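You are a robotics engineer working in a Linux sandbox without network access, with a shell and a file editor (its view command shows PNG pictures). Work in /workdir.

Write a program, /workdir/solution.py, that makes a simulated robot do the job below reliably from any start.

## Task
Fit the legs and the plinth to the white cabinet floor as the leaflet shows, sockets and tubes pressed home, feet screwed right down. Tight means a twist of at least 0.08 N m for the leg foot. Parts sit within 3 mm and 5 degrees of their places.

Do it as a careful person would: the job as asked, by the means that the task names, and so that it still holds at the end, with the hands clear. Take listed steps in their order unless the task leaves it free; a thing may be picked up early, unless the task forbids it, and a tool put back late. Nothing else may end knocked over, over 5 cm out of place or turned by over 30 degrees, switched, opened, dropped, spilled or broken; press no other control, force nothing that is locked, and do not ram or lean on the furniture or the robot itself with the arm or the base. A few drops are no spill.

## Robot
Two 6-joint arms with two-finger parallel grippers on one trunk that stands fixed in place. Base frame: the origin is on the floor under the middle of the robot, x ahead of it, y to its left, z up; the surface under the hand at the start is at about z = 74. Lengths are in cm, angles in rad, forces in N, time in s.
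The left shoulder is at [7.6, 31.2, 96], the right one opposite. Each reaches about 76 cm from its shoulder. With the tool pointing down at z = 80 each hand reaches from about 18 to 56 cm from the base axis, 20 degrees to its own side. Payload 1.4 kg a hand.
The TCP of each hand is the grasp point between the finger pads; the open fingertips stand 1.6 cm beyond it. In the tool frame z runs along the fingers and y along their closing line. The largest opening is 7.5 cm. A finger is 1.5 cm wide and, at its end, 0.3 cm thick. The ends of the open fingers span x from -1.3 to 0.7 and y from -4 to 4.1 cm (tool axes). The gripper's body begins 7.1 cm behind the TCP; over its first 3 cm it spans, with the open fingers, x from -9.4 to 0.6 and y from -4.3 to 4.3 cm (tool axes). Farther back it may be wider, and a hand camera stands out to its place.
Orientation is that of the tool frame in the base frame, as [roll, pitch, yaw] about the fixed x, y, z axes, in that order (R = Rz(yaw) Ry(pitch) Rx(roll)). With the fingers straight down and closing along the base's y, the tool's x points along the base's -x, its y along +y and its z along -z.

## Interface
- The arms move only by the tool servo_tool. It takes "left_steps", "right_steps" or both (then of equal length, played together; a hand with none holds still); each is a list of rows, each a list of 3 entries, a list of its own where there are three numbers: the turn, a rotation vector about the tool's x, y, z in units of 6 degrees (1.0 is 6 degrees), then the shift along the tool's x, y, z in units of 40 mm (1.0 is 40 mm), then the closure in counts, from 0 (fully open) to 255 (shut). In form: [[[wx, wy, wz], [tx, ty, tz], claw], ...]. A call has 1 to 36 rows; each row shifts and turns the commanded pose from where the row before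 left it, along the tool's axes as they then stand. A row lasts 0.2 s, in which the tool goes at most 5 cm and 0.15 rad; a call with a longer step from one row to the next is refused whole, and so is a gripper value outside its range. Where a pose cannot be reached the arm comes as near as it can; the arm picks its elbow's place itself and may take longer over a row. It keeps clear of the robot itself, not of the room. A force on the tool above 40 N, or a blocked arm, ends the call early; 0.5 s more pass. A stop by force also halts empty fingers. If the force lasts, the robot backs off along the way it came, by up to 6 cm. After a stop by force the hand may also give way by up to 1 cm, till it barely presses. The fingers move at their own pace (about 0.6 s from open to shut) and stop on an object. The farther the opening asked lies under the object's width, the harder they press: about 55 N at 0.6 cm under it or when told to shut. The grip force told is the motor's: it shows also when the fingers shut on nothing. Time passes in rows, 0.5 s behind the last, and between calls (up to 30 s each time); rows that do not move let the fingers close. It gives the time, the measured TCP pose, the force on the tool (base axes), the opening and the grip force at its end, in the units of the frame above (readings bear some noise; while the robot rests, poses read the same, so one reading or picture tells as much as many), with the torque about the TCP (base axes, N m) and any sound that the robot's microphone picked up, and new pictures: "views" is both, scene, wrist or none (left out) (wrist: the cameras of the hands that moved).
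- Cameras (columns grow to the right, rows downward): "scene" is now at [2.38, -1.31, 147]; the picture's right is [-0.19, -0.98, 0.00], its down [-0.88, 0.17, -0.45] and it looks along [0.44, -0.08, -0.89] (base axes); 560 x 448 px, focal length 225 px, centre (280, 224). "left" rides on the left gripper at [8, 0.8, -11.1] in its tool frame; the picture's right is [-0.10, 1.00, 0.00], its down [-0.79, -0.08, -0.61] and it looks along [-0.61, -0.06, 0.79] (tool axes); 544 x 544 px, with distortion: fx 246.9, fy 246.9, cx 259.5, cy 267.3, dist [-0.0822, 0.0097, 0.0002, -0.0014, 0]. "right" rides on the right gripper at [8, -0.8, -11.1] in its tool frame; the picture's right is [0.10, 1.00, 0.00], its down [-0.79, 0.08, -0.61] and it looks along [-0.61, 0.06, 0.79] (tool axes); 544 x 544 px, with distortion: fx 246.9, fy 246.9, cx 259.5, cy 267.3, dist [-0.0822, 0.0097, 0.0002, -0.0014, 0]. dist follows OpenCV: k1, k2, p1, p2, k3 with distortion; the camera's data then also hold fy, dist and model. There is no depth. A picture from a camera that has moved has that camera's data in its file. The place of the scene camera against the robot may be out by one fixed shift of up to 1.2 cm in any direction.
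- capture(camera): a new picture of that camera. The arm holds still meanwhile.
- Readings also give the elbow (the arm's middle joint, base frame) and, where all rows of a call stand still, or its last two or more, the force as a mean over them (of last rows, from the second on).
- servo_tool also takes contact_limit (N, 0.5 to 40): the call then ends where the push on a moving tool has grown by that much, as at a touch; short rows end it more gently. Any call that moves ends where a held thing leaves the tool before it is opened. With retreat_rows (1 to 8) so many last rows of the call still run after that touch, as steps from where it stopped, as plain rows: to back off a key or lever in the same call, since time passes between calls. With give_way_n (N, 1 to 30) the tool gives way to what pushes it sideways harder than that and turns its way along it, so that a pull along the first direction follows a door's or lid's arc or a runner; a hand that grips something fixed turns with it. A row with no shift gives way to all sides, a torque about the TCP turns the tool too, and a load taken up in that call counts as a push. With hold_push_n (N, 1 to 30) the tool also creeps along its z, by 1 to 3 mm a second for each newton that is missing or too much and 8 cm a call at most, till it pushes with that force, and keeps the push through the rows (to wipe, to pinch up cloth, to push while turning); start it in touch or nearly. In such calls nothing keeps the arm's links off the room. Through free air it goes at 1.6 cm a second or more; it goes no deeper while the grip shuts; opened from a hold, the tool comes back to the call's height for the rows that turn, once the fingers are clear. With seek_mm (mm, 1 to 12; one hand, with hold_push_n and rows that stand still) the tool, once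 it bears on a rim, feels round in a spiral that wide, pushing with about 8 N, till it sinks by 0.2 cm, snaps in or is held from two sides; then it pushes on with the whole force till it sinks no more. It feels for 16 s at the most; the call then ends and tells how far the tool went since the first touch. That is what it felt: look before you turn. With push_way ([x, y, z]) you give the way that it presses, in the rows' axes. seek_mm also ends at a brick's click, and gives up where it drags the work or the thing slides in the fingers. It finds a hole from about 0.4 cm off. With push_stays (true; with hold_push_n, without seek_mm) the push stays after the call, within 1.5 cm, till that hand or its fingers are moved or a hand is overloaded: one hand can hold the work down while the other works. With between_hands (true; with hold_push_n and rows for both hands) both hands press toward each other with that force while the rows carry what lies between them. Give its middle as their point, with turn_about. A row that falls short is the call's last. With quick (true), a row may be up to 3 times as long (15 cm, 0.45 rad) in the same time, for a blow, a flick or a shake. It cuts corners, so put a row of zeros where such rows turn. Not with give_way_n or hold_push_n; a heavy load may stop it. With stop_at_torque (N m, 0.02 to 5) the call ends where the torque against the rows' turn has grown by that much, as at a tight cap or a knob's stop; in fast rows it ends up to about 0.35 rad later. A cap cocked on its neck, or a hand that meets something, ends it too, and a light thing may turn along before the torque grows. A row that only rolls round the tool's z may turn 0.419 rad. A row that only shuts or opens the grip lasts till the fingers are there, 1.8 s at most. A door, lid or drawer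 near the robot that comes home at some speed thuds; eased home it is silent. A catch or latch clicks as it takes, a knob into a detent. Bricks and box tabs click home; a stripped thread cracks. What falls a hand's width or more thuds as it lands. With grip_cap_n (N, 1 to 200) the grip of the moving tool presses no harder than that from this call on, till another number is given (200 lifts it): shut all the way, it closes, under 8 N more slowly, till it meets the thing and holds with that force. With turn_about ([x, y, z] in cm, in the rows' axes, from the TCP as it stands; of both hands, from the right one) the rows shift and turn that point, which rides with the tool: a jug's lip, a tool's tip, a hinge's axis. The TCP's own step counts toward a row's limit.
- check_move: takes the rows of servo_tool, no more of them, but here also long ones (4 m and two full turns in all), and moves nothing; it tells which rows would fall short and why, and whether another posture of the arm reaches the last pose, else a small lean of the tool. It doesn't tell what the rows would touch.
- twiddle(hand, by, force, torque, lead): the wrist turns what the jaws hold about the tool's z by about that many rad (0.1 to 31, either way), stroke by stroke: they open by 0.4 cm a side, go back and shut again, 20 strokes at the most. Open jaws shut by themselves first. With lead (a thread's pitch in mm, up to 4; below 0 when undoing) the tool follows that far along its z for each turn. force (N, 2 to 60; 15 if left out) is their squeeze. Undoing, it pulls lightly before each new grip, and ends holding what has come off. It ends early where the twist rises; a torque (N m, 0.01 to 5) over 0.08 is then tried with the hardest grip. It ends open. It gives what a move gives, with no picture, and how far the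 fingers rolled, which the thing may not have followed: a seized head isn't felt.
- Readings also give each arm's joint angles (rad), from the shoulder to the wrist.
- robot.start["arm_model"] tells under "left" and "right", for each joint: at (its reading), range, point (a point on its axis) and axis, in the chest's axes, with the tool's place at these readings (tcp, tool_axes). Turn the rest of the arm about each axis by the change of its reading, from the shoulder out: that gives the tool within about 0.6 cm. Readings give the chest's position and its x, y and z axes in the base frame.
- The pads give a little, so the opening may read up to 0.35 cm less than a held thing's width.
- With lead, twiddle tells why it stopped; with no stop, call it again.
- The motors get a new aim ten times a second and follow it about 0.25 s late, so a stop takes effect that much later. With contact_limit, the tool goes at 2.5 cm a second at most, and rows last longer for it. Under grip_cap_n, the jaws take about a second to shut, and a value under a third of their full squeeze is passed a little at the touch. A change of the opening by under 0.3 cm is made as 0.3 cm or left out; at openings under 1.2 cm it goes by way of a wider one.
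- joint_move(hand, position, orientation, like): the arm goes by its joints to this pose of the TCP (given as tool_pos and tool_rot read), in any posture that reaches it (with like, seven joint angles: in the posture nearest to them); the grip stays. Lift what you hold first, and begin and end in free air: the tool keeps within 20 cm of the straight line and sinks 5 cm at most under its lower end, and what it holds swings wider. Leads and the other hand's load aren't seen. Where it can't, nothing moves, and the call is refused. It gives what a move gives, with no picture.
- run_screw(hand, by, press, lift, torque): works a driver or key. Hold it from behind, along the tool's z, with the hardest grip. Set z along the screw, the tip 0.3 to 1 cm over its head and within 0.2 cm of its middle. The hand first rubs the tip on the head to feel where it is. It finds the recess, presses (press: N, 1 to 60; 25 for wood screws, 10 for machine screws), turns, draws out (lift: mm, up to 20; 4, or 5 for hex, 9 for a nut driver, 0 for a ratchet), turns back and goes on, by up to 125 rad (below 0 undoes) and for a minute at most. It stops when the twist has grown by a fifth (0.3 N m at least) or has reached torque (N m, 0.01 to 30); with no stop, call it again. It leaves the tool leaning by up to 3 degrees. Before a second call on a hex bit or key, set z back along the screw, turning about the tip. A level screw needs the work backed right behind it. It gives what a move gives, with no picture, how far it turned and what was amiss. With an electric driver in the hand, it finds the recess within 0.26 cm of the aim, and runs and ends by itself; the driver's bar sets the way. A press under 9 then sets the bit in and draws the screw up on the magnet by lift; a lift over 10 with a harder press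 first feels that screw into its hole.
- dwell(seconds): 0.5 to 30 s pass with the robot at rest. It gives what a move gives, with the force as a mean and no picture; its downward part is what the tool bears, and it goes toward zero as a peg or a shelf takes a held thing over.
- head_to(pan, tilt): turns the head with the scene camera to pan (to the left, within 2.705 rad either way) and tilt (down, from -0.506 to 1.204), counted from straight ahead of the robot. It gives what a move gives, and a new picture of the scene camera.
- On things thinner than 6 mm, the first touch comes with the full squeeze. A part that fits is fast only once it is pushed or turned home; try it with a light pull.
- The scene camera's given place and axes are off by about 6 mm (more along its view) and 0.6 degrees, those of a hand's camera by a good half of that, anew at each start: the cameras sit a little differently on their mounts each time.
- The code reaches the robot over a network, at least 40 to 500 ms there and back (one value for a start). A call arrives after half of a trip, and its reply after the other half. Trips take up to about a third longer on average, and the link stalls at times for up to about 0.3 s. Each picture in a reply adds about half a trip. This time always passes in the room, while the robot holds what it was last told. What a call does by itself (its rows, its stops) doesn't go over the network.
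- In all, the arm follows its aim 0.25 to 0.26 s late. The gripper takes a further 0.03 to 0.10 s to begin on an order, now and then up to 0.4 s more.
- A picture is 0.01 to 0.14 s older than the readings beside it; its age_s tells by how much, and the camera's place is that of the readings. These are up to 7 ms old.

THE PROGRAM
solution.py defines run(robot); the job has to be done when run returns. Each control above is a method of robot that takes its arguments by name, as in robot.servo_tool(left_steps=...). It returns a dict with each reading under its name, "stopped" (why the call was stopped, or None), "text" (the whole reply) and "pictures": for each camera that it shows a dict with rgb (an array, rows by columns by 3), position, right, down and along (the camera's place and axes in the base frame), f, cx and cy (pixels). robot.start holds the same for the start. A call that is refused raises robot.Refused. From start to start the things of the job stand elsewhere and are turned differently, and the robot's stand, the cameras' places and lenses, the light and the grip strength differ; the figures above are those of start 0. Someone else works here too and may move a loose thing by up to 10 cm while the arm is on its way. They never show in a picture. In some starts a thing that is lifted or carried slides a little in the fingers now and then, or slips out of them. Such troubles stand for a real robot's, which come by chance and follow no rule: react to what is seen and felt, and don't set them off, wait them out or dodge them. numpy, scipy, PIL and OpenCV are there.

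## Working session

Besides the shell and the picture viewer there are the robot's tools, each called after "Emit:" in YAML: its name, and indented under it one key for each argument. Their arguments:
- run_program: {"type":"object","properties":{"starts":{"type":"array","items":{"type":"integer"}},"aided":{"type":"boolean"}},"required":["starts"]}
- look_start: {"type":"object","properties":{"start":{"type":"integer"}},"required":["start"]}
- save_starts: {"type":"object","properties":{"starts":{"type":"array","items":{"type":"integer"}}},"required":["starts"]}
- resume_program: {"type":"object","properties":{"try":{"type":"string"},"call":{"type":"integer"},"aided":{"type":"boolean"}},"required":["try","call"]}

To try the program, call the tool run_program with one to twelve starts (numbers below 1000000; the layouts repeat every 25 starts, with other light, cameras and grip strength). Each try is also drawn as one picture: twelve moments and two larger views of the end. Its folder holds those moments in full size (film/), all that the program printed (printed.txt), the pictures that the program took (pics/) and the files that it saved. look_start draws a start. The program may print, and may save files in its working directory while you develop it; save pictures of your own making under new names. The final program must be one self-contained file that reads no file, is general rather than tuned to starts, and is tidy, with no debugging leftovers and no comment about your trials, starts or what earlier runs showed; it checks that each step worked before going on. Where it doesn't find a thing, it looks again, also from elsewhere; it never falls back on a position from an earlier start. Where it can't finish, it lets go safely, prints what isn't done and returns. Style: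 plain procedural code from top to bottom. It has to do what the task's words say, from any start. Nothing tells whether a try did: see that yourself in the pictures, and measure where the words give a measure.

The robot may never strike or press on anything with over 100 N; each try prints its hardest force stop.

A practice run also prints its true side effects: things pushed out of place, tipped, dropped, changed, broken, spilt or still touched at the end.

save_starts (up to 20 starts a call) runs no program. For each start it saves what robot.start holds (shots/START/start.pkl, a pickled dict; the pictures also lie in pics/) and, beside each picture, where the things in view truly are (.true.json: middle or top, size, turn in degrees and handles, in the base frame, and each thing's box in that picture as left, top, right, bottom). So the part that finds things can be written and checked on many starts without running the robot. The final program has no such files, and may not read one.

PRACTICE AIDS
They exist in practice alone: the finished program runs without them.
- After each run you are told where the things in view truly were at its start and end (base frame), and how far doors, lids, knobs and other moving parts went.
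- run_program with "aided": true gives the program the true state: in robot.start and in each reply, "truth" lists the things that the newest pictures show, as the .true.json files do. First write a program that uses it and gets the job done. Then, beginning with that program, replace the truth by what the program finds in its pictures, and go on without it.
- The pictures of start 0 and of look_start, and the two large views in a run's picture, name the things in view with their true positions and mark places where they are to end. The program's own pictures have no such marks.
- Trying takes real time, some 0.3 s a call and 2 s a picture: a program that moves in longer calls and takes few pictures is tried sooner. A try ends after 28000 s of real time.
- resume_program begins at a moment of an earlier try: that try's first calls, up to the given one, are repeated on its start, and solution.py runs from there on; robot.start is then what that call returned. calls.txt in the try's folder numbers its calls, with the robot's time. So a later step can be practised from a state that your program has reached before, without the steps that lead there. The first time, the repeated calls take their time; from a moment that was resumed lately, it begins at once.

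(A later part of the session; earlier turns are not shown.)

```bash
cd /workdir && cat src/g_find.py src/i_look.py
```

```text
# ---------------------------------------------------------------- finding things
# Pictures are laid out on one map at the height of the cabinet floor. A thing is where its
# silhouettes from all these points of view cover its colour best.

CELL = 0.2
MAP = plane_grid(np.arange(-40, 48, CELL), np.arange(-80, 80, CELL), FLOOR_TOP).astype(np.float32)


def cells(view, points):
    """Column and row of the map in which points appear."""
    eye = spot(view.pose)
    flat = eye + (points - eye) * (eye[2] - FLOOR_TOP) / np.maximum(eye[2] - points[..., 2:], 1.0)
    return ((flat - MAP[0, 0])[..., 1::-1] / CELL).astype(np.float32)


def silhouette(view, shape, pose, corner=(0, 0), size=MAP.shape[1::-1]):
    mask = np.zeros(size[::-1], np.uint8)
    for prism in shape:
        outer = cv2.convexHull(cells(view, apply(pose, rims(prism))).reshape(-1, 2))
        cv2.fillConvexPoly(mask, np.int32((outer - corner) * 16), 1, shift=4)
        if prism[7]:
            area, gap = cv2.intersectConvexConvex(*cells(view, apply(pose, rims(prism, bore=True))))
            if area > 1:
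                cv2.fillConvexPoly(mask, np.int32((gap - corner) * 16), 0, shift=4)
    return mask


def widened(mask, by):
    cross = np.ones((2 * int(abs(by) / CELL) + 1,) * 2, np.uint8)
    return (cv2.dilate if by > 0 else cv2.erode)(mask.astype(np.uint8), cross) > 0


def chart(view):
    """Lay a picture out on the map: how light, warm and red each cell is, and its weight.

    Grey is what lies between the picture's darkest shades and the cabinet floor's white.
    """
    pixels = project(view, MAP)
    colours = sample(view.smooth, pixels)
    light = colours.mean(2) + 1
    steep = unit(spot(view.pose) - MAP)[..., 2]
    view.weight = np.float32((sample(view.free, pixels) > 0.99) * np.clip(1.6 * steep - 0.6, 0, 1))
    view.board = silhouette(view, FLOOR.shape, np.eye(4))
    board = widened(view.board, -2) & (view.weight > 0.2)
    camera = view.arm.name if view.arm else "scene"
    if board.sum() * CELL ** 2 > 60:
        job.whites[camera] = np.percentile(colours[board], 70, axis=0)
    white = job.whites.get(camera, np.full(3, 180.0))
    shades = view.smooth[::4, ::4].reshape(-1, 3)
    black = np.median(shades[shades.sum(1).argsort()[len(shades) // 20:len(shades) // 7]], 0)
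    grey = black + np.multiply.outer(light - black.mean(), (white - black) / (white - black).mean())
    tint = np.float32((colours - grey) / light[..., None])
    view.light = np.float32(light / white.mean())
    view.warm, view.red = tint[..., 0] - tint[..., 2], tint[..., 0] - tint[..., 1]
    return view


def agreed(views, signs):
    """The mean, over the views that see a cell, of their signs for and against."""
    return sum(signs) / (sum(view.weight * (sign != 0) for view, sign in zip(views, signs)) + 0.2)


def edge_maps(view, row, column, half=80):
    """How surely an edge runs through each cell near one, for each of eight directions."""
    fine = (np.arange(-2 * half, 2 * half) - 0.5) * CELL / 2
    colours = sample(view.smooth, project(view, MAP[row, column] + plane_grid(fine, fine, 0)))
    pixel = norm(MAP[row, column] - spot(view.pose)) / view.lens[0, 0] / (CELL / 2)
    colours = cv2.GaussianBlur(colours, (0, 0), 0.8)
    maps = np.zeros((8, len(MAP) + 2 * half, len(MAP[0]) + 2 * half), np.float32)
    down, right = np.gradient(colours, axis=(0, 1))
    across = np.arctan2(2 * np.sum(down * right, 2), np.sum(right ** 2 - down ** 2, 2)) / 2
    change = (right * np.cos(across)[..., None] + down * np.sin(across)[..., None]) * max(pixel, 1)
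    size, strength = norm(change, axis=2), contrast(change, colours)
    grid, step = np.indices(size.shape)[::-1].transpose(1, 2, 0), np.dstack([np.cos(across), np.sin(across)])
    strength *= (size >= sample(size, grid + step)) & (size >= sample(size, grid - step))
    for k in range(8):
        aligned = cv2.dilate(np.float32(strength * np.sin(across - k * np.pi / 8) ** 10), np.ones((3, 3)))
        maps[k, row:row + 2 * half, column:column + 2 * half] = cv2.resize(
            cv2.GaussianBlur(aligned, (0, 0), 1.0), None, fx=0.5, fy=0.5, interpolation=cv2.INTER_AREA)
    return maps[:, half:-half, half:-half]


def best_match(views, signs, kind, poses, reach, edges=()):
    """Shift each pose by up to reach; give the one whose silhouettes and edges fit best."""
    best, steps = Record(merit=-np.inf), int(reach / CELL)
    limits, window = (steps, np.array(MAP.shape[1::-1]) - steps - 1), (2 * steps + 1,) * 2
    for pose in poses:
        filled, traced = np.zeros((2, *window), np.float32)
        area = 0
        for view, sign in zip(views, signs):
            extent = cells(view, apply(pose, kind.edges[::3, :3]))
            low, high = np.clip([extent.min(0) - 2, extent.max(0) + 3], *limits).astype(int)
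            patch = sign[low[1] - steps:high[1] + steps, low[0] - steps:high[0] + steps]
            if (high > low).all() and patch.any():
                mask = silhouette(view, kind.shape, pose, low, high - low) * np.float32(CELL ** 2)
                filled += cv2.matchTemplate(patch, mask, cv2.TM_CCORR)
                area += np.sum(mask * abs(patch[steps:-steps, steps:-steps]))
        for view, (maps, weight) in zip(views, edges):
            lines = outline(kind, spot(inv(pose), spot(view.pose)))
            at = cells(view, apply(pose, lines[:, :3]))
            way = cells(view, apply(pose, lines[:, :3] + kind.gap * lines[:, 3:])) - at
            column, row = np.clip(np.rint(at), *limits).astype(int).T
            lengths = np.minimum(norm(way, axis=1) * CELL, kind.gap) * weight[row, column]
            ways = np.rint(np.arctan2(way[:, 1], way[:, 0]) * 8 / np.pi).astype(int) % 8
            found = sliding_window_view(maps, window, (1, 2))[ways, row - steps, column - steps]
            traced += np.tensordot(lengths, found, 1) - 0.25 * lengths.sum()
        _, merit, _, (column, row) = cv2.minMaxLoc(filled + 4 * traced)
        if merit > best.merit:
            best = Record(kind=kind, merit=merit, edges=4 * traced[row, column], area=area,
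                          pose=shift(np.array([row - steps, column - steps, 0]) * CELL) @ pose)
    return best


def spun(kind, pose, degrees):
    """A pose turned about the upright through the thing's middle."""
    centre = shift(spot(pose, kind.middle))
    return centre @ turn(Z, np.asarray(degrees) * DEG) @ inv(centre) @ pose


def find_large(views, kind, colour, yaws):
    """The pose of a large upright thing whose colour stands out, or None."""
    signs = [np.clip(colour(view), -1, 1) * view.weight * job.table_top for view in views]
    count, _, stats, middles = cv2.connectedComponentsWithStats(np.uint8(widened(agreed(views, signs) > 0.3, -0.4)))
    if count < 2:
        return None
    column, row = middles[1 + stats[1:, 4].argmax()].astype(int)
    useful = np.argsort([-np.maximum(sign, 0).sum() for sign in signs])[:5]
    views, signs = [views[k] for k in useful], [signs[k] for k in useful]
    pose = shift((MAP[row, column] - kind.middle) * [1, 1, 0])
    for turns, reach in [(yaws, 12), (range(-12, 13, 4), 5), (range(-3, 4), 1)]:
        best = best_match(views, signs, kind, spun(kind, pose, turns), reach)
        pose = best.pose
    return pose if best.merit > 0.3 * best.area else None


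def find_table(view):
    """The table ends at the first long straight edge before and beside the cabinet floor."""
    eye = spot(view.pose)
    looks = cv2.GaussianBlur(np.dstack([np.log(view.light), 2 * view.warm]), (0, 0), 2)
    xs, ys = MAP[:, 0, 0], MAP[0, :, 1]
    across, along = looks[:, abs(ys) < 56], looks[abs(xs - 14) < 34].swapaxes(0, 1)
    ends = []
    for axis, side, line, strip in [(0, -1, xs, across), (1, -1, ys, along), (1, 1, ys, along)]:
        line = side * (eye[axis] + (line - eye[axis]) * eye[2] / (eye[2] - FLOOR_TOP))
        change = np.percentile(norm(np.gradient(strip, axis=0), axis=2), 30 - 15 * axis, axis=1)
        change *= line > FLOOR_HALF[axis] + 3
        ends.append(side * line[change >= 0.5 * change.max()].min())
    return make_kind("table", [box((ends[0], xs[-1]), ends[1:], (-3, 0))], gap=4)


def find_bench(views):
    """Find the table and what stays on it; the first view is the scene camera's."""
    table = find_table(views[0])
    job.bench = [make_thing(kind, np.eye(4)) for kind in (table, FLOOR, STOPS)] + [make_thing(TRUNK, job.base)]
    job.table_top = distance(table.shape, MAP * [1, 1, 0]) <= 0
    behind = np.float32(MAP[..., 0] > FLOOR_HALF[0] + 2)
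    for kind, colour, yaws in [
            (BLOCK, lambda view: (view.red - 0.33 * view.warm - 0.045) / 0.02, range(0, 90, 15)),
            (LEAFLET, lambda view: np.minimum(0.13 - view.warm, view.light - 0.5) / 0.07 * behind, (-15, 0, 15))]:
        pose = find_large(views, kind, colour, yaws)
        if pose is not None:
            job.bench.append(make_thing(kind, pose))


def find_plinth(views):
    """The green board is found by its colour, and its front by the dark slots."""
    pose = find_large(views, PLINTH, lambda view: (-0.04 - view.red) / 0.04, range(0, 180, 15))
    if pose is None:
        return None
    slots = np.array([[-0.7, y + dy, z] for y in (-10.5, 10.5) for dy in (-1, 0, 1) for z in (3.7, 4.5)])
    poses, darkness = [pose, pose @ shift(1.6 * X) @ turn(Z, np.pi)], [0, 0]
    for view in views:
        side = int(spot(inv(pose), spot(view.pose))[0] > 0.8)
        facing = -unit(spot(inv(poses[side]), spot(view.pose)))[0]
        darkness[side] += facing * darker(view, apply(poses[side], slots), apply(poses[side], slots + [0.7, 0, 3.5]))
    return poses[np.argmax(darkness)]


def part_signs(view, ignore=()):
    """For each cell: above zero where a small part shows, below where none does."""
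    board = widened(view.board, 0.5)
    around = [cv2.morphologyEx(view.light * mask, cv2.MORPH_CLOSE, np.ones((45, 45))) for mask in (board, ~board)]
    dark = np.log(np.where(board, *around) / view.light)
    sign = np.clip((0.075 + 0.2 * dark - view.warm) / 0.07, -1, 1)
    sign[board] = np.minimum(sign, np.clip((dark - 0.2) / 0.12, -1, 1))[board]
    known = np.zeros(sign.shape, bool)
    for thing in job.bench[3:] + job.things:
        mask = silhouette(view, thing.kind.shape, thing.pose)
        if thing.kind is BLOCK:
            sign[(mask > 0) & (sign < 0)] *= 0.3
        elif thing not in ignore:
            known |= widened(mask, 0.3 + 0.02 * thing.kind.size)
    view.unexplained = np.sqrt(view.weight) * ~known
    beyond = silhouette(view, job.bench[0].kind.shape, np.eye(4)) == 0
    return np.float32(np.where(known | beyond, np.minimum(sign, 0), sign) * view.weight)


def levels_near(place):
    """The heights at which a part near this place may rest."""
    levels = set()
    for point in place * [1, 1, 0] + 0.5 * Z + 1.5 * np.array([X, -X, Y, -Y]):
        under = [item.kind for item in job.bench if item.kind in (FLOOR, BLOCK)
                 and (abs(spot(inv(item.pose), point)) < abs(item.kind.edges[:, :3]).max(0)).all()]
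        levels |= {0} if not under else {FLOOR_TOP} if under[0] is FLOOR else {3.0, 0.8}
    return levels


def mouth_sign(view, pose):
    """Above zero if a tube's mouth is at the end where this pose has it: the closed end is evenly lit."""
    eye = spot(inv(pose), spot(view.pose))
    end = TUBE.height * Z * (eye[2] > TUBE.middle[2])
    facing = unit(eye - end)[2] * (not 0 < eye[2] < TUBE.height)
    pixel = norm(eye - end) / view.lens[0, 0] / max(abs(facing), 0.01)
    grid = plane_grid(*[np.linspace(-1.4, 1.4, 29)] * 2, 0)
    face, radii = apply(pose, end + grid), norm(grid, axis=2)
    inner, rim = radii < 1.25 - 2 * pixel, abs(radii - 1.33) < 0.05
    if pixel > 0.25 or not in_sight(view, face[inner] + 0.5 * np.sign(facing) * pose[:3, 2]).all():
        return 0.0
    light = np.log(1 + sample(cv2.GaussianBlur(view.rgb.mean(2), (0, 0), 1.0), project(view, face)))
    low, high = np.percentile(light[inner], [8, 92])
    uneven = max(high, np.percentile(light[rim], 25) - 0.08) - low
    view.uneven = (uneven, facing, 100 * pixel)  #D
    return np.sign(facing) * np.clip((uneven - 0.07 - 0.25 * pixel) / 0.06, -1, 2) * min(0.12 / pixel, 1.2) ** 2


def judge_mouth(thing, views):
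    """Weigh which end of a tube is open; turn its pose end for end, and tell so, if need be."""
    for view in views:
        pose, share = fit(view, TUBE, thing.pose, spread([0.15, 0.15, 0], [0, 0, 2]), [thing])
        thing.mouth += mouth_sign(view, pose) * (share > 0.45)
        if share > 0.45 and hasattr(view, 'uneven'): mouth_note(view, pose)  #D
    wrong = thing.mouth < 0
    if wrong:
        thing.pose, thing.mouth = thing.pose @ END_FOR_END, -thing.mouth
    return wrong


def guess_part(views, signs, row, column):
    """The small parts that may explain a spot on the map, the likeliest first."""
    place = MAP[row, column]
    worth = [abs(sign[row - 20:row + 20, column - 20:column + 20]).sum() / norm(spot(view.pose) - place)
             for view, sign in zip(views, signs)]
    useful = np.argsort(worth)[::-1][:4]
    views, signs = [views[k] for k in useful], [np.minimum(signs[k], 0.4 * signs[k]) for k in useful]
    edges = [(edge_maps(view, row, column), view.unexplained) for view in views]
    guesses = []
    for usual in (True, False):
        for level, kind in product(levels_near(place), SMALL_PARTS):
            for lie in kind.lies[:kind.rests] if usual else kind.lies[kind.rests:]:
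                if level != 0.8 or (kind is FOOT and lie == (0, 0)):
                    guess = best_match(views, signs, kind, shift([*place[:2], level]) @ resting(kind, lie, 24), 3.6, edges)
                    guess = best_match(views, signs, kind, spun(kind, guess.pose, range(-12, 13, 4)), 0.6, edges)
                    depth = -gaps_to(job.bench + job.things, apply(guess.pose, kind.edges[None, :, :3]), 0).min()
                    guess.merit -= 8 * (not usual) + 30 * max(depth - 0.4, 0)
                    guesses.append(guess)
        guesses.sort(key=lambda guess: -guess.merit)
        if guesses[0].edges > 12 * len(views) and guesses[0].merit > 1.4 * guesses[1].merit:
            break
    return guesses


def find_parts(views, region, strict=False):
    """Add the small parts that these views show in a region of the map; give the doubtful places."""
    signs = [part_signs(view) for view in views]
    untried = np.float32(widened(job.table_top, 1) & region)
    doubtful = []
    for _ in range(30):
        likely = cv2.GaussianBlur(np.maximum(agreed(views, signs), 0), (0, 0), 1.2 / CELL) * untried
        _, peak, _, (column, row) = cv2.minMaxLoc(likely)
        if peak < 0.2:
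            break
        cv2.circle(untried, (column, row), int(3.5 / CELL), 0, -1)
        best, *others = guess_part(views, signs, row, column)
        rival = next((other.merit for other in others if not best.kind is other.kind is TUBE), 0)
        lead = min(best.merit, best.edges + 8) - 0.5 * best.area
        found = (lead > 25 and best.merit > rival + 15) or (lead > 9 and missing(best.kind) and not strict)
        guess_note(found, peak, best, others, strict)  #D
        if found:
            job.things.append(make_thing(best.kind, best.pose))
            for view, sign in zip(views, signs):
                mask = widened(silhouette(view, best.kind.shape, best.pose), 0.5)
                sign[mask & (sign > 0)], view.unexplained[mask] = -0.01, 0
        elif lead > 0:
            doubtful.append(spot(best.pose, best.kind.middle))
        if all(kind.count == sum(thing.kind is kind for thing in job.things) for kind in SMALL_PARTS):
            return []
    return doubtful


# ---------------------------------------------------------------- looking round

def aimed(arm, place, slant=0, sideways=0, roll=0):
    """A tool pose at a place; the fingers slant away from the shoulder (degrees)."""
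    out = np.asarray(place) - spot(arm.shoulder)
    return (shift(place) @ turn(Z, np.arctan2(out[..., 1], out[..., 0])) @ turn(Y, -slant * DEG)
            @ turn(X, sideways * DEG) @ turn(Z, roll * DEG) @ DOWN)


def mask_arms(view):
    """Mark the pixels that the arms cover, but for the one that bears the camera."""
    for arm in job.arms:
        if arm is not view.arm:
            points, radii = arm_balls(arm, arm.q[None], arm.opening, bool(arm.load))
            depths = apply(inv(view.pose), points[0])[:, 2]
            for pixel, radius, depth in zip(project(view, points[0]), radii, depths):
                if depth > 5:
                    cv2.circle(view.free, pixel.astype(int).tolist(), int((radius + 2) * view.lens[0, 0] / depth), 0, -1)
    return view


def scene_view():
    for arm in job.arms:
        park(arm)
    picture = job.robot.capture(camera="scene")["pictures"]["scene"]
    return chart(mask_arms(make_view(picture, job.base @ given_camera(picture))))


def find_work_frame():
    for arm in job.arms:
        follow(arm, swing_path(arm.q, rest_posture(arm)), rest=0)
    for pan, tilt in [(-0.1, 1.05), (0.3, 0.9), (-0.5, 0.9), (0, 1.2)]:
        job.robot.head_to(pan=pan, tilt=tilt)
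        job.robot.dwell(seconds=0.5)
        picture = job.robot.capture(camera="scene")["pictures"]["scene"]
        floor = find_floor(make_view(picture, given_camera(picture)))
        if floor is not None:
            job.base = inv(floor)
            for arm in job.arms:
                arm.shoulder = job.base @ arm.root
            return
    raise Setback("the cabinet floor is not in sight")


def calibrate_arm(arm):
    """Look at the floor's holes from several sides, to learn where the hand truly is."""
    side, views = arm.side, []
    for place, slant, sideways, roll in [
            ([-2, 4 * side, 22], 10, 0, 0), ([-4, 0, 16], 20, 15 * side, 60 * side),
            ([-4, 0, 16], 20, -15 * side, -60 * side), ([-4, 6 * side, 14], 40, 0, 0),
            ([0, 0, 26], 5, 0, 0), ([0, -4 * side, 20], 15, 0, 30), ([-2, 0, 18], 15, 0, -30)]:
        postures = posture(arm, aimed(arm, place, slant + np.arange(0, 40, 3), sideways, roll))
        postures = postures[~np.isnan(postures[:, 0])]
        if len(postures) and len(views) < 4:
            follow(arm, swing_path(arm.q, postures[0]), picture=True)
            view = hand_view(arm)
            if view.holes:
                views.append(chart(mask_arms(view)))
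    follow(arm, swing_path(arm.q, raised(arm, arm.q, 22, 4)), rest=0)
    follow(arm, swing_path(arm.q, rest_posture(arm)), rest=0)
    if len(views) < 2:
        raise Setback(f"the {arm.name} hand's camera does not find the floor's holes")
    return views


def outlooks(arm):
    """Postures, new ones each time and clear of all that is known, from which the hand's camera sees the table."""
    bearing, out, height, slant, roll = job.dice.uniform([-1.1, 24, 8, -20, -80], [1.1, 68, 25, 45, 80], (4000, 5)).T
    places = np.c_[spot(arm.shoulder)[:2] + np.c_[np.cos(bearing), np.sin(bearing)] * out[:, None], height]
    postures = posture(arm, aimed(arm, places, slant, 0, roll), 0.2)
    postures = postures[~np.isnan(postures[:, 0])]
    return postures[arm_gaps(arm, postures, 7.5, job.things + job.bench).min(0) > 3]


def sight_worth(view, pose, points, normals, near):
    """How well a camera at a pose sees small faces that should be seen from this near."""
    way = spot(pose) - points
    facing = np.sum(unit(way) * normals, 1)
    worth = np.clip((1.4 * facing - 0.4) * (near / norm(way, axis=1)) ** 2, 0, 0.6)
    return worth * (sample(view.free, project(view, points + 2 * np.array([X, -X, Y, -Y])[:, None], pose)).min(0) > 0.99)


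def look_at(points, normals, near, views, most):
    """Add views from the hands till the points are seen well, each from two sides."""
    def seen(view, pose):
        stand_in = Record(**{**vars(view), "pose": pose})
        return sight_worth(view, pose, points, normals, near) * in_sight(stand_in, points, small)

    small = [thing for thing in job.things if thing.kind is not PLINTH and thing.seat is None]
    need = np.maximum(1 - sum(seen(view, view.pose) for view in views), np.zeros(len(points)))
    options = [Record(arm=arm, q=q, pose=tool_pose(arm, q) @ arm.mount, checked=False)
               for arm in job.arms if not arm.load for q in outlooks(arm)]
    worth = np.array([sight_worth(option.arm.sample_view, option.pose, points, normals, near) for option in options])
    eyes, chosen = np.array([spot(option.pose) for option in options]), []
    while len(chosen) < most:
        gains = np.minimum(worth, need) @ need
        best = options[gains.argmax()]
        if gains.max() < 0.1 + 0.008 * len(points):
            break
        if best.checked:
            chosen.append(best)
            need = np.maximum(need - worth[gains.argmax()], 0)
            worth[norm(eyes - spot(best.pose), axis=1) < 7] = 0
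        else:
            best.checked = True
            worth[gains.argmax()] = seen(best.arm.sample_view, best.pose)
    for option in sorted(chosen, key=lambda option: (option.arm.side, -option.arm.side * option.q[0])):
        option.arm.claw = 0
        travel(option.arm, tool_pose(option.arm, option.q), picture=True)
        views.append(chart(mask_arms(hand_view(option.arm))))


def survey(views, centre=(0, 0, 0), radius=np.inf):
    """Find the loose parts round a place anew, with a closer look at what is in doubt."""
    def within(points):
        return norm((points - centre)[..., :2], axis=-1) < radius

    grid = MAP[::15, ::15][job.table_top[::15, ::15]] + 0.5 * Z
    in_reach = np.min([norm(grid - spot(arm.shoulder), axis=1) for arm in job.arms], 0) < 80
    look_at(grid[in_reach & within(grid) & (grid[:, 0] < 32) & (abs(grid[:, 1]) < 58)], Z, min(2 * radius, 32), views, 9)
    stale = [thing for kind in SMALL_PARTS for thing in loose(kind) if within(middle(thing))]
    job.things = [thing for thing in job.things if thing not in stale]
    kept = loose(TUBE)
    faces = [(place, Z) for place in find_parts(views, job.table_top & widened(within(MAP), 2), strict=True)]
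    region = np.any([norm(MAP - place, axis=2) < 5 for place, _ in faces], 0)
    for tube in (tube for tube in loose(TUBE) if tube not in kept):
        judge_mouth(tube, views)
        if tube.mouth < 1:
            ends = [(spot(tube.pose), -tube.pose[:3, 2]), (spot(tube.pose, TUBE.height * Z), tube.pose[:3, 2])]
            faces.append(max(ends, key=lambda end: end[1] @ (Z - X)))
    if faces:
        print('  closer', np.array(faces)[:, 0].round().astype(int).tolist())  #D
        known, count = loose(TUBE), len(views)
        look_at(*np.swapaxes(faces, 0, 1), 18, views, 7)
        find_parts(views, region)
        for tube in loose(TUBE):
            judge_mouth(tube, views[count:] if tube in known else views)
    survey_note()  #D


def missing(kind):
    return sum(thing.kind is kind for thing in job.things) < kind.count


def loose(kind):
    return [thing for thing in job.things if thing.kind is kind and thing.seat is None]


def first_look():
    job.things, job.bench = [], []
    find_work_frame()
    views = [scene_view()]
    dump(views[0])  #D
    for arm in job.arms:
        views += calibrate_arm(arm)
        arm.sample_view = Record(**{key: vars(views[-1])[key] for key in ("free", "lens", "dist")})
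    find_bench(views)
    pose = find_plinth(views)
    if pose is not None:
        job.things.append(make_thing(PLINTH, pose))
        job.bench.append(make_thing(RACK, pose))
    survey(views)


def cover(view, thing):
    """How well a thing's silhouette is filled with a part's colours, from -1 to 1."""
    signs = part_signs(view, [thing])[silhouette(view, thing.kind.shape, thing.pose) > 0]
    return signs.sum() / (abs(signs).sum() + 10)


def close_look(arm, thing):
    """Set a loose part's pose right from above it. Tells whether all is about as it was planned."""
    view = chart(hand_view(arm))
    tilts = 4 * (thing.kind is FOOT)
    pose, share = fit(view, thing.kind, thing.pose, spread([0.35, 0.35, 0.01], [tilts, tilts, 6]), [thing])
    change, thing.pose = step_to(thing.pose, pose), pose
    print(f'  close v{DEV.n - 1} {share:.2f} cover {cover(view, thing):.2f} cal {view.holes} {view.share:.2f} {view.chi:.0f}', mmdeg(change), versus(thing.kind, pose))  #D
    if share < 0.35 or (thing.kind is not PLINTH and share + 0.3 * cover(view, thing) < 0.45):
        raise Setback(f"the {thing.kind.name} is not where it was")
    known = len(job.things)
    find_parts([view], norm(MAP - middle(thing), axis=2) < 9, strict=True)
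    turned = thing.kind is TUBE and judge_mouth(thing, [view])
    return len(job.things) == known and not turned and norm(change[:3]) < 0.8 and norm(change[3:]) < 7 * DEG


def look_in_hand(arm):
    """See how the load sits in the fingers; it may have slid."""
    view, kind = hand_view(arm), arm.load.kind
    axes = np.kron(np.eye(2), view.tool[:3, :3].T)
    pose = view.tool @ arm.grip
    spin = spread([0, 0, 0], [0, 0, 3]) @ np.kron(np.eye(2), pose[:3, :3].T)
    still = fit(view, kind, pose, np.r_[spread([0.1, 0.1, 0.1], [0, 0, 0]), spin], [arm.load])
    slid = fit(view, kind, pose, np.r_[spread([0.35, 0.06, 0.35], [1, 6, 0]) @ axes, 2 * spin], [arm.load])
    print(f'  in hand v{DEV.n - 1} cal {view.holes} {view.share:.2f} {view.chi:.0f} still {still[1]:.2f}', mmdeg(step_to(pose, still[0])), versus(kind, still[0]), f'slid {slid[1]:.2f}', mmdeg(step_to(pose, slid[0])), versus(kind, slid[0]))  #D
    pose, share = slid if slid[1] > still[1] + 0.07 else still
    if share > 0.3:
        arm.grip = inv(view.tool) @ pose
    return view
```

```bash
cd /workdir && cat src/j_hand.py src/k_job.py src/l_plinth.py src/z_run.py
```

```text
# ---------------------------------------------------------------- handling parts

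def load_pose(arm):
    return tool_pose(arm) @ arm.grip


def holds(arm):
    return abs(arm.opening + 0.08 - arm.width) < min(0.4, arm.width / 2)


def take(plan):
    """Pick a part up as planned; False if a close look calls for a new plan."""
    arm, thing, before = plan.arm, plan.thing, plan.thing.pose
    print(f'take {thing.kind.name} {middle(thing).round()} {arm.name} slant {lean(plan.pick @ DOWN) / DEG:.0f} moves {plan.moves} cost {plan.cost:.0f}')  #D
    arm.claw = closure(plan.opening)
    travel(arm, shift(HOVER * Z) @ plan.pick, picture=True)
    if not close_look(arm, thing):
        return False
    change = step_to(before, thing.pose)[3:]
    if thing.kind.symmetry > 4:
        change -= before[:3, 2] * (before[:3, 2] @ change)
    pick = shift(middle(thing)) @ turn(change) @ shift(-spot(before, thing.kind.middle)) @ plan.pick
    land(arm, pick, height=3)
    set_fingers(arm, 0, 4)
    print(f'  shut {arm.opening}', mmdeg(step_to(pick, tool_pose(arm))))  #D
    job.things.remove(thing)
    arm.width, arm.grip = plan.width, shift(spot(inv(tool_pose(arm)) @ pick) * [1, 0, 1]) @ plan.grip
    if not holds(arm):
        set_fingers(arm, plan.opening, 3)
        raise Setback(f"the fingers missed the {thing.kind.name}")
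    arm.load = thing
    follow(arm, upward_path(arm, HOVER), rest=0)
    return True


def let_go(arm, rise=HOVER):
    """Open the fingers and draw the hand up, ready for a picture."""
    thing = arm.load
    thing.pose, arm.load = load_pose(arm), None
    job.things.append(thing)
    set_fingers(arm, arm.width + 1.3, 3)
    follow(arm, upward_path(arm, rise), picture=True)


def hold_over(arm, place, rise):
    """Carry the load to this height over a place, and see how it sits in the fingers."""
    travel(arm, shift(rise * Z) @ place @ inv(arm.grip), picture=True)
    if not holds(arm):
        raise Setback(f"the {arm.load.kind.name} slipped in the fingers")
    look_in_hand(arm)


def put_down(arm, place):
    thing = arm.load
    land(arm, place @ inv(arm.grip), 0.2)
    let_go(arm)
    thing.pose = place


def set_aside(arm):
    """Put the load down wherever that is easiest."""
    follow(arm, upward_path(arm, 2), rest=0)
    places = PLINTH_STANDS if arm.load.kind is PLINTH else way_stations(arm.load)
    poses, arm.width = places @ inv(arm.grip), arm.opening + 0.08
    place = places[with_crowding(strain(arm, poses, HOVER), arm, poses, arm.width + 1.3, all_but(arm.load)).argmin()]
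    hold_over(arm, place, HOVER)
    put_down(arm, place)


def drag(plan):
    """Draw a far part nearer with the shut fingertips, and find it again."""
    arm, thing, before = plan.arm, plan.thing, middle(plan.thing)
    print(f'drag {thing.kind.name} {before.round()} {plan.stroke.round()} slant {lean(plan.start @ DOWN) / DEG:.0f} cost {plan.cost:.0f}')  #D
    arm.claw = closure(3)
    travel(arm, shift(HOVER * Z) @ plan.start, picture=True)
    if close_look(arm, thing):
        start, arm.claw = shift(middle(thing) - before) @ plan.start, closure(0)
        land(arm, start, height=3)
        follow(arm, straight_path(arm, shift(plan.stroke) @ start, int(3 * norm(plan.stroke))))
        thing.pose = shift(plan.stroke) @ thing.pose
        follow(arm, upward_path(arm, HOVER), rest=0)
        survey([], middle(thing) - plan.stroke / 3, 11)


def bring(kind, goals):
    """Bring one of the loose parts of a kind over one of the goals; gives the arm and that goal."""
    candidates = loose(kind)
    for _ in range(10):
        plans = [plan_carry(thing, goals) for thing in candidates]
        drags = [plan_drag(thing) for thing in candidates] if all(plan.cost > TOUCH_COST for plan in plans) else []
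        plan = min(plans + drags, key=lambda plan: plan.cost, default=Record(cost=np.inf))
        if np.isinf(plan.cost):
            raise Setback(f"there is no {kind.name} that can be taken")
        candidates = [plan.thing]
        if plan in drags:
            drag(plan)
            candidates = loose(kind)
        elif take(plan):
            hold_over(plan.arm, plan.place, kind.entry + 2 if plan.moves == 1 else HOVER)
            if plan.moves == 1:
                print(f'  hover slant {lean(tool_pose(plan.arm) @ DOWN) / DEG:.0f} v{DEV.n - 1} q', plan.arm.motor)  #D
                return plan.arm, plan.place
            put_down(plan.arm, plan.place)
    raise Setback(f"the {kind.name} can't be brought to its place")


def push(arm, forces, point, pose=None, picture=False):
    """Press down at a point of the tool, with one force a row, on the way to a pose."""
    q = arm.q if pose is None else posture(arm, pose, -0.05)
    q = np.where(np.isnan(q), arm.q, q)
    commands = []
    for force in forces:
        arm.effort = effort_for(arm, q, force, point)
        commands.append(motor_command(arm, q, np.clip((q - arm.q) / 0.005, -1, 1), arm.effort))
    picture = picture or DEV.pics  #D
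    send(arm, commands, picture)


def best_aim(misses):
    """The shift from its reckoned place at which a hole most likely is, after these misses."""
    grid = plane_grid(*[np.linspace(-0.5, 0.5, 41)] * 2, 0).reshape(-1, 3)
    chance = (1 + (norm(grid, axis=1) / 0.13) ** 2) ** -2.5
    for miss in misses:
        chance *= 1 - 0.85 * np.exp(-(norm((grid - miss)[:, :2], axis=1) / 0.09) ** 2)
    return grid[chance.argmax()]


# ---------------------------------------------------------------- the steps of the job

FIRM_PRESS = [6, 14, 20, 25, 29, 32]


def seats(kind, leg):
    return shift(LEGS[leg] + kind.home * Z) @ turn(Z, np.arange(kind.symmetry) * 2 * np.pi / kind.symmetry)


def feel_in(arm, goal, depth, force):
    """Set the load on its seat again and again, till a push sinks it by this depth."""
    kind, misses, strays = arm.load.kind, [], [np.zeros(3)]
    rim = shift(kind.entry * Z) @ goal
    for attempt in range(1, 25):
        aim = best_aim(misses) - np.mean(strays[-3:], 0)
        land(arm, shift(aim) @ rim @ inv(arm.grip), 0.25)
        miss = step_to(rim, load_pose(arm))[:3] * [1, 1, 0]
        strays.append(np.clip(miss - aim, -0.6, 0.6))
        push(arm, [force / 2, force, force], spot(arm.grip), shift(miss - 1.5 * depth * Z) @ rim @ inv(arm.grip))
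        print('    land', (best_aim(misses)[:2] * 10).round(1), (miss[:2] * 10).round(1), mmdeg(step_to(rim, load_pose(arm))), versus(kind, rim) * DEV.pics, job.heard)  #D
        misses.append(step_to(rim, load_pose(arm))[:3])
        if misses[-1][2] < -depth:
            return
        push(arm, [force / 3, 0], spot(arm.grip))
        if attempt % 4 == 0:
            follow(arm, upward_path(arm, 1.5), picture=True)
            look_in_hand(arm)
    raise Setback(f"the {kind.name} does not go onto its seat")


def press(arm, pose, point, forces):
    """Press a point of the tool down toward a pose, harder and harder, till a part snaps in."""
    force = forces[0] / 2
    for harder in forces:
        miss = step_to(pose, tool_pose(arm))
        if "snap" in job.heard or miss[2] < -0.6 or norm(miss[:2]) > 1.0:
            break
        try:
            push(arm, [(force + harder) / 2, harder, harder], point, shift(miss[:3] * [1, 1, 0]) @ pose)
        except Setback:
            print('    stopped')  #D
            return
        print(f'    {harder}N', mmdeg(step_to(pose, tool_pose(arm))), job.heard, arm.reply[arm.name + '_force'][2], arm.opening)  #D
        force = harder
    push(arm, [force / 2, 1, 0], point)


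def press_in_grip(arm, goal, forces):
    press(arm, goal @ inv(arm.grip), spot(arm.grip), forces)
    return "snap" in job.heard


def set_socket(arm, goal):
    feel_in(arm, goal, 0.2, 14)
    return press_in_grip(arm, goal, [21])


def set_tube(arm, goal):
    feel_in(arm, goal, 0.5, 4)
    return press_in_grip(arm, goal, [10, 16, 20, 24])


def set_clip(arm, goal):
    feel_in(arm, goal, 0.5, 3)
    follow(arm, straight_path(arm, shift(-0.2 * Z) @ goal @ inv(arm.grip), 10), press=2)
    press_in_grip(arm, goal, [7])
    return True


def set_foot(arm, goal):
    feel_in(arm, goal, 0.55, 3)
    push(arm, [1, 0], spot(arm.grip))
    return False


def inspect(thing, leg, views):
    """See that a part sits on its seat, and how deep; else it counts as lost."""
    kind = thing.kind
    seat = max(seats(kind, leg), key=lambda seat: seat[:3, 0] @ thing.pose[:3, 0])
    fits = [fit(view, kind, shift(height * Z) @ seat, spread([0.07, 0.07, 0.3], [1.5, 1.5, 4]), [thing])
            for view in views for height in np.arange(0, kind.entry, 0.6)]
    pose, share = max(fits, key=lambda entry: entry[1], default=(seat, 0))
    print(f'  SET {kind.name} {leg} fast {thing.fast} v{DEV.n - 1} {share:.2f}', mmdeg(step_to(seat, pose)), versus(kind, seat))  #D
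    if share < 0.45:
        job.things.remove(thing)
        return False
    thing.fast = thing.fast and pose[2, 3] < kind.home + 0.3
    thing.seat, thing.pose = leg, seat if thing.fast else pose
    return True


def set_part(kind, leg, skill):
    """Bring a loose part onto its seat, let go of it and see that it sits there."""
    arm, goal = bring(kind, seats(kind, leg))
    thing, job.heard = arm.load, ""
    thing.fast = skill(arm, goal)
    let_go(arm, HOVER + 4 * (kind is CLIP))
    if not inspect(thing, leg, [hand_view(arm)]):
        raise Setback(f"the {kind.name} does not sit on its seat")
    return thing


def press_home(thing):
    """Press a socket by its plate, or a tube or a clip by its rim, with both fingertips till it is home."""
    kind = thing.kind
    height, opening, forces = {SOCKET: (1.25, 4.7, FIRM_PRESS), TUBE: (TUBE.height, 2.55, FIRM_PRESS),
                               CLIP: (1.6, 3.5, [4, 7, 10])}[kind]
    around, slant = (a.ravel() * DEG for a in np.meshgrid(np.arange(0, 360, 10), np.arange(-50, 51, 5)))
    tips = np.c_[np.clip(-5 * slant, -0.6, 0.5), 0 * slant, 0 * slant + 1.55]
    poses = shift(spot(thing.pose, height * Z)) @ turn(Z, around) @ turn(Y, slant) @ DOWN @ shift(-tips)
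    drawbacks = 4 * slant ** 2 + 20 * (kind is CLIP) * np.sin(around) ** 4
    costs = np.array([with_crowding(strain(arm, poses, HOVER) + drawbacks + parked(arm), arm, poses, opening,
                                    all_but(thing)) for arm in job.arms])
    if np.isinf(costs.min()):
        raise Setback("the fingertips don't reach")
    a, best = np.unravel_index(costs.argmin(), costs.shape)
    arm, rise, job.heard = job.arms[a], HOVER + 4 * (kind is CLIP), ""
    travel(arm, shift(rise * Z) @ poses[best], rest=0)
    set_fingers(arm, opening, picture=kind is TUBE)
    thing.mouth = min(thing.mouth, 0.5)
    if kind is TUBE and judge_mouth(thing, [hand_view(arm)]):
        thing.seat = None
        raise Setback("the leg tube is upside down")
    print(f'  tips slant {slant[best] / DEG:.0f} mouth {thing.mouth:.1f}')  #D
    aim = poses[best]
    for _ in range(5):
        land(arm, shift(0.3 * Z) @ aim)
        aside = spot(inv(poses[best]) @ tool_pose(arm))[1]
        if abs(aside) < 0.12:
            break
        aim = aim @ shift(-0.6 * aside * Y)
    press(arm, shift((kind.home - thing.pose[2, 3]) * Z) @ poses[best], tips[best], forces)
    follow(arm, upward_path(arm, rise), picture=True)
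    thing.presses += 1
    thing.fast = "snap" in job.heard or kind is CLIP or thing.presses > 2
    if inspect(thing, thing.seat, [hand_view(arm)]) and thing.pose[2, 3] > kind.home + kind.entry - 0.2:
        thing.seat = None
    if not thing.fast or thing not in job.things:
        raise Setback(f"the {kind.name} has not gone home")


def plan_stroke(foot):
    """The arm, its grasp and the angles of the longest easy stroke that turns a foot clockwise."""
    angles = np.arange(36) * -10 * DEG
    best = Record(merit=0)
    for arm, slant in product(job.arms, np.arange(-40, 51, 5) * DEG):
        grasp = shift(2.8 * Z) @ turn(Y, -slant) @ DOWN @ shift([0.3, 0, -0.4])
        poses = shift(spot(foot.pose)) @ turn(Z, angles) @ grasp
        costs = strain(arm, shift((FOOT.home - foot.pose[2, 3]) * Z) @ poses, 4.0)
        costs = with_crowding(costs, arm, poses, 7.0, all_but(foot))
        for first, count in product(range(36), range(4, 21)):
            span = np.take(costs, range(first, first + count), mode="wrap")
            merit = (count - 1) / (count + 6) / (1 + 0.1 * span.max() + 0.1 * span.mean() + 0.05 * parked(arm))
            if merit > best.merit:
                best = Record(merit=merit, arm=arm, grasp=grasp, angles=angles[first] + angles[[0, count - 1]])
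    if not best.merit:
        raise Setback("no hand can turn the foot")
    return best.arm, best.grasp, best.angles


def stroke_path(arm, place, grasp, first, last, lead=0.0):
    """Postures that take a grasp round a foot from one angle to another, rising by lead in each turn."""
    speeds = np.minimum(*[np.arange(1, abs(first - last) / 0.13 + 4)[::way] for way in (1, -1)]).clip(0, 3)
    turned = (last - first) * np.r_[0, np.cumsum(speeds) / speeds.sum()]
    path = posture(arm, shift(np.outer(turned / (2 * np.pi) * lead, Z)) @ place @ turn(Z, first + turned) @ grasp, -0.1)
    if np.isnan(path).any():
        raise Setback("a pose is out of reach")
    return path


def screw_down(foot):
    """Turn a foot stroke by stroke, till it is right down and has withstood two more strokes.

    The fingers squeeze lightly: they slip at about 0.3 N m, well before they could lever the leg out.
    """
    arm, grasp, (first, last) = plan_stroke(foot)
    print(f'  stroke {arm.name} slant {lean(grasp @ DOWN) / DEG:.0f} span {(first - last) / DEG:.0f}')  #D
    arm.claw = closure(6.5)
    place = shift(LEGS[foot.seat] + foot.pose[2, 3] * Z)
    start, withstood, free_twists = min(first, last + angle_left(foot)), 0, []
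    travel(arm, shift(2.7 * Z) @ place @ turn(Z, start) @ grasp)
    land(arm, place @ turn(Z, start) @ grasp, height=2.5)
    job.squeeze = 10
    for _ in range(int(8 * 2 * np.pi / (first - last))):
        set_fingers(arm, 0, 4)
        a = step_to(place @ turn(Z, start) @ grasp, tool_pose(arm)), arm.opening, arm.reply[arm.name + '_grip_force']  #D
        try:
            follow(arm, stroke_path(arm, place, grasp, start, last, PITCH), rest=1, press=3)
            twist = arm.reply[arm.name + "_moment"][2]
        except Setback:
            twist = np.inf
        b = step_to(place @ turn(Z, last) @ grasp, tool_pose(arm)), arm.opening, twist, round((start - last) / DEG)  #D
        set_fingers(arm, 6.5, 2)
        start = min(first, last + angle_left(foot, start - last))
        follow(arm, stroke_path(arm, place, grasp, last, start), picture=True)
        pose, share = fit(hand_view(arm), FOOT, place, spread([0.05, 0.05, 0.3], [1, 1, 0]), [foot])
        print(f'    v{DEV.n - 1} shut', mmdeg(a[0])[:-15], *a[1:], 'end', mmdeg(b[0]), *b[1:], f'z {pose[2, 3]:.2f} {share:.2f}', versus(FOOT, pose))  #D
        if share < 0.35:
            job.things.remove(foot)
            raise Setback("the leg foot is not in its tube")
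        foot.pose = place = shift(LEGS[foot.seat] + pose[2, 3] * Z)
        if pose[2, 3] > FOOT.home + 0.18:
            free_twists.append(twist)
        elif twist > np.median(free_twists[-5:] or 0.1) + 0.1:
            withstood += 1
        if withstood == 2:
            job.squeeze, foot.fast = 200, True
            follow(arm, upward_path(arm, HOVER), rest=0)
            return
    raise Setback("the leg foot does not get tight")


def angle_left(foot, turned=0.0):
    """How far a foot has yet to be turned, with a good bit to spare."""
    return max((foot.pose[2, 3] - FOOT.home) / PITCH * 2 * np.pi - turned, 0) + 50 * DEG


# ---------------------------------------------------------------- the plinth
# One hand can't hold the plinth upright as far out as its place. So it is first stood between
# the legs; there each hand forks one end, and they press toward each other.

PLINTH_SEAT = shift([8.55, 0, PLINTH.home])
PLINTH_STANDS = shift([[x, 0, FLOOR_TOP] for x in (-3, -2, -1)])
LEG_HEIGHT = FOOT.home + FOOT.height - FLOOR_TOP


def plan_fork(arm, plinth):
    """Choose the grip and the opening of a hand that forks its end of the plinth.

    One fingertip lies on the plinth's back, the other finger on the front edge of its end.
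    """
    heading, slant = (a.ravel() * DEG for a in np.meshgrid(np.arange(30, 51, 5), np.arange(45, 76, 5)))
    depth = (PLINTH.high[0] * np.sin(heading) + 1.0) / np.cos(heading)
    openings = PLINTH.high[0] * np.cos(heading) + depth * np.sin(heading)
    grasps = (shift(np.outer(arm.side * (15 - depth), Y) + 7 * Z) @ turn(Z, arm.side * (heading - 90 * DEG))
              @ shift(np.outer(arm.side * openings / 2, Y)) @ turn(Y, -slant) @ DOWN @ shift([0.85, 0, -1.6]))
    places = np.array([plinth.pose, shift(X) @ PLINTH_SEAT, PLINTH_SEAT])
    costs = strain(arm, places[:, None] @ grasps, LEG_HEIGHT + 1.5).mean(0) + (heading / (20 * DEG)) ** 2
    for place in places[::2]:
        costs = with_crowding(costs, arm, place @ grasps, openings + 0.8, all_but(plinth))
    if np.isinf(costs.min()):
        raise Setback(f"the {arm.name} hand can't reach the end of the plinth")
    print(f'  fork {arm.name} {heading[costs.argmin()] / DEG:.0f} {slant[costs.argmin()] / DEG:.0f} cost {costs.min():.1f}')  #D
    arm.grip, arm.fork = inv(grasps[costs.argmin()]), openings[costs.argmin()]


def clamp(shares):
    """Let the hands press toward each other and bear the plinth's weight, by one share a row."""
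    moves = {arm: [] for arm in job.arms}
    for arm, share in product(job.arms, shares):
        arm.thrust = share * (PLINTH.weight / 2 * Z - 7 * arm.side * Y)
        arm.effort = effort_for(arm, arm.q, 0)
        moves[arm].append(motor_command(arm, arm.q, np.zeros(6), arm.effort))
    play(moves)


def fork_misses(pose):
    """By how much each end of the plinth misses a pose; it lies the deeper in a fork the wider that is."""
    return np.array([step_to(pose @ inv(arm.grip), tool_pose(arm))[:3] + 2 * arm.side * (arm.opening - arm.fork) * Y
                     for arm in job.arms])


def bear(plinth, pose, rows, free=True):
    """Carry the plinth between both hands straight to a pose; gives by how much each end misses it.

    What the joints fall short by in free air is added to later commands.
    """
    poses = nudged(plinth.pose, np.outer(np.r_[0, eased(rows)], step_to(plinth.pose, pose)))
    paths = {arm: posture(arm, poses @ inv(arm.grip), -0.1) for arm in job.arms}
    if any(np.isnan(path).any() for path in paths.values()):
        raise Setback("a pose is out of reach")
    play({arm: path_commands(arm, path, 1)[0] + arm.trim for arm, path in paths.items()})
    plinth.pose, misses = pose, fork_misses(pose)
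    plinth_note(plinth, pose, misses)  #D
    if misses[1, 1] - misses[0, 1] > 1.5:
        job.things.remove(plinth)
        raise Setback("the plinth slipped from the hands")
    for arm, path in paths.items():
        arm.trim += 0.7 * free * (path[-1] - arm.q)
    return misses


def centre_plinth(plinth):
    for _ in range(6):
        if abs(fork_misses(plinth.pose)[:, 1].mean()) > 0.1:
            bear(plinth, plinth.pose, 1)


def hook_on(plinth):
    """Draw the plinth's back against the tabs and let its slots down on them; tells whether they went on."""
    above = shift((PLINTH.entry + 0.6) * Z) @ PLINTH_SEAT
    for aside, pull in [(0, 0.15), (0, 0.35), (0.2, 0.25), (-0.2, 0.25), (0.4, 0.25), (-0.4, 0.25), (0, 0.55)]:
        for ahead, rows in [(1.0, 10), (0.7, 2), (0.4, 2)]:
            bear(plinth, shift([ahead, aside, ahead]) @ above, rows)
        centre_plinth(plinth)
        bear(plinth, shift([-pull, aside, 0]) @ above, 4, free=False)
        if bear(plinth, shift([-pull, aside, -1.6]) @ above, 7, free=False)[:, 2].max() < 0.55:
            bear(plinth, shift(0.5 * Z) @ PLINTH_SEAT, 5)
            centre_plinth(plinth)
            return bear(plinth, shift(-0.4 * Z) @ PLINTH_SEAT, 5, free=False)[:, 2].max() < 1.5
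    return False


def hang_plinth(plinth):
    for arm in sorted(job.arms, key=parked):
        plan_fork(arm, plinth)
        arm.claw = closure(arm.fork + 1.5)
        follow(arm, route(arm, posture(arm, shift(HOVER * Z) @ plinth.pose @ inv(arm.grip), 0)), picture=True)
        close_look(arm, plinth)
    stand = plinth.pose
    for arm in job.arms:
        land(arm, stand @ inv(arm.grip), 0)
        arm.trim = np.zeros(6)
    for arm in job.arms:
        arm.claw = closure(arm.fork)
    clamp([0, 0, 0, 0.2, 0.4, 0.6, 0.8, 1, 1])
    plinth_note(plinth, stand, fork_misses(stand))  #D
    give = np.clip(np.diff(fork_misses(stand)[:, 1]) / 2, -0.7, 0.7)
    for arm in job.arms:
        arm.grip = arm.grip @ shift(arm.side * give * Y)
    way = [shift((LEG_HEIGHT + 1.5) * Z) @ pose for pose in (stand, shift(X) @ PLINTH_SEAT)]
    for pose in way:
        bear(plinth, pose, 16)
    hooked = hook_on(plinth)
    for pose in [] if hooked else way[::-1] + [stand]:
        bear(plinth, pose, 16)
    clamp([0.7, 0.4, 0.1, 0, 0])
    for arm in job.arms:
        arm.claw = closure(arm.fork + 0.8)
    clamp([0, 0, 0])
    fits = []
    for arm in job.arms:
        follow(arm, upward_path(arm, HOVER), picture=True)
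        fits.append(fit(hand_view(arm), PLINTH, plinth.pose, spread([0.3, 0.2, 0.3], [1, 2, 1]), [plinth]))
        print(f'  SET plinth {hooked} v{DEV.n - 1} {fits[-1][1]:.2f}', mmdeg(step_to(PLINTH_SEAT, fits[-1][0])), versus(PLINTH, PLINTH_SEAT))  #D
    for arm, (pose, share) in zip(job.arms, fits):
        slot = [0, 10.5 * arm.side, 4]
        if share < 0.35 or abs(spot(pose, slot) - spot(PLINTH_SEAT, slot))[::2].max() > 0.4:
            raise Setback("the plinth's slots are not on the tabs")
    plinth.seat, plinth.fast, plinth.pose = 0, True, PLINTH_SEAT


def fit_plinth():
    if not any(abs(middle(plinth)[:2]).max() < 12 for plinth in loose(PLINTH)):
        put_down(*bring(PLINTH, PLINTH_STANDS))
    hang_plinth(loose(PLINTH)[0])


# ---------------------------------------------------------------- the job

def seated(kind, leg):
    return next((thing for thing in job.things if thing.kind is kind and thing.seat == leg), None)


def fitted(kind, leg):
    return bool(seated(kind, leg)) and seated(kind, leg).fast


def fit_part(kind, leg):
    if kind is PLINTH:
        return fit_plinth()
    skill, finish = {SOCKET: (set_socket, press_home), TUBE: (set_tube, press_home),
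                     CLIP: (set_clip, press_home), FOOT: (set_foot, screw_down)}[kind]
    thing = seated(kind, leg) or set_part(kind, leg, skill)
    if not thing.fast:
        finish(thing)


def sunk(arm):
    """Whether the load has already gone into a seat."""
    kind, place = arm.load.kind, spot(load_pose(arm))
    return norm((LEGS - place)[:, :2], axis=1).min() < 0.6 and place[2] < kind.home + kind.entry - 0.3


def free_hands():
    """Let go safely of whatever the hands hold, and draw them up."""
    job.squeeze = 200
    for arm in job.arms:
        arm.thrust = 0
        if arm.opening < 0.12:
            arm.load = None
        if arm.load and sunk(arm):
            let_go(arm, HOVER + 4)
        elif arm.load:
            set_aside(arm)
        elif job.bench and not parked(arm):
            set_fingers(arm, arm.opening + 1.0, 3)
            follow(arm, upward_path(arm, max(14 - tool_pose(arm)[2, 3], 0)), rest=0)


def recover(kind, leg, thorough):
    """After a setback: free the hands and find out anew where things are."""
    busy = [arm for arm in job.arms if not parked(arm)]
    place = spot(tool_pose(busy[0])) if busy else LEGS[leg]
    for arm in busy:
        arm.shunned.append(arm.motor)
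    free_hands()
    if kind is PLINTH:
        if missing(PLINTH) or thorough:
            job.things = [thing for thing in job.things if thing.kind is not PLINTH]
            views = [scene_view()]
            look_at(place * [1, 1, 0] + plane_grid(*[np.arange(-12, 13, 6)] * 2, 3).reshape(-1, 3), Z, 32, views, 3)
            pose = find_plinth(views)
            job.things += [] if pose is None else [make_thing(PLINTH, pose)]
        return
    views = []
    if not seated(kind, leg) and norm((place - LEGS[leg])[:2]) < 6:
        job.things = [thing for thing in job.things if thing.seat is not None or norm((middle(thing) - LEGS[leg])[:2]) > 3]
        look_at(LEGS[[leg]] + (kind.home + kind.height) * Z, Z, 14, views, 2)
        job.things.append(make_thing(kind, seats(kind, leg)[0]))
        inspect(job.things[-1], leg, views)
    if not seated(kind, leg):
        if missing(kind):
            survey(views, place, 14)
        if missing(kind) or thorough:
            survey(views + [scene_view()])


def persist(kind, leg):
    """Fit one part, with a fresh look and a fresh plan after each setback."""
    for arm in job.arms:
        arm.shunned = []
    for attempt in range(10):
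        try:
            if attempt:
                recover(kind, leg, thorough=attempt % 3 == 0)
            fit_part(kind, leg)
        except Setback as why:
            print(f"Setback with {kind.name} {leg + 1}: {why}")
        if fitted(kind, leg):
            return True
    return False


def work():
    steps = [(kind, leg) for kind in SMALL_PARTS + [PLINTH] for leg in range(kind.count)]
    while steps and (fitted(*steps[0]) or persist(*steps[0])):
        steps.pop(0)
    for _ in range(3):
        try:
            if steps:
                free_hands()
            for arm in job.arms:
                park(arm)
        except Setback as why:
            print(f"Setback in clearing the hands: {why}")
    print("Not done: " + ", ".join(f"{kind.name} {leg + 1}" for kind, leg in steps) if steps else "All parts are fitted.")


def run(robot):
    robot = Spy(robot)  #D
    vars(job).update(robot=robot, things=[], bench=[], whites={}, heard="", squeeze=200, dice=np.random.default_rng(0))
    job.arms = [make_arm("left", 1), make_arm("right", -1)]
    for _ in range(3):
        try:
            first_look()
        except Setback as why:
            print(f"Setback in looking round: {why}")
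        else:
            return work()
    print("Not done: no part is fitted.")
```

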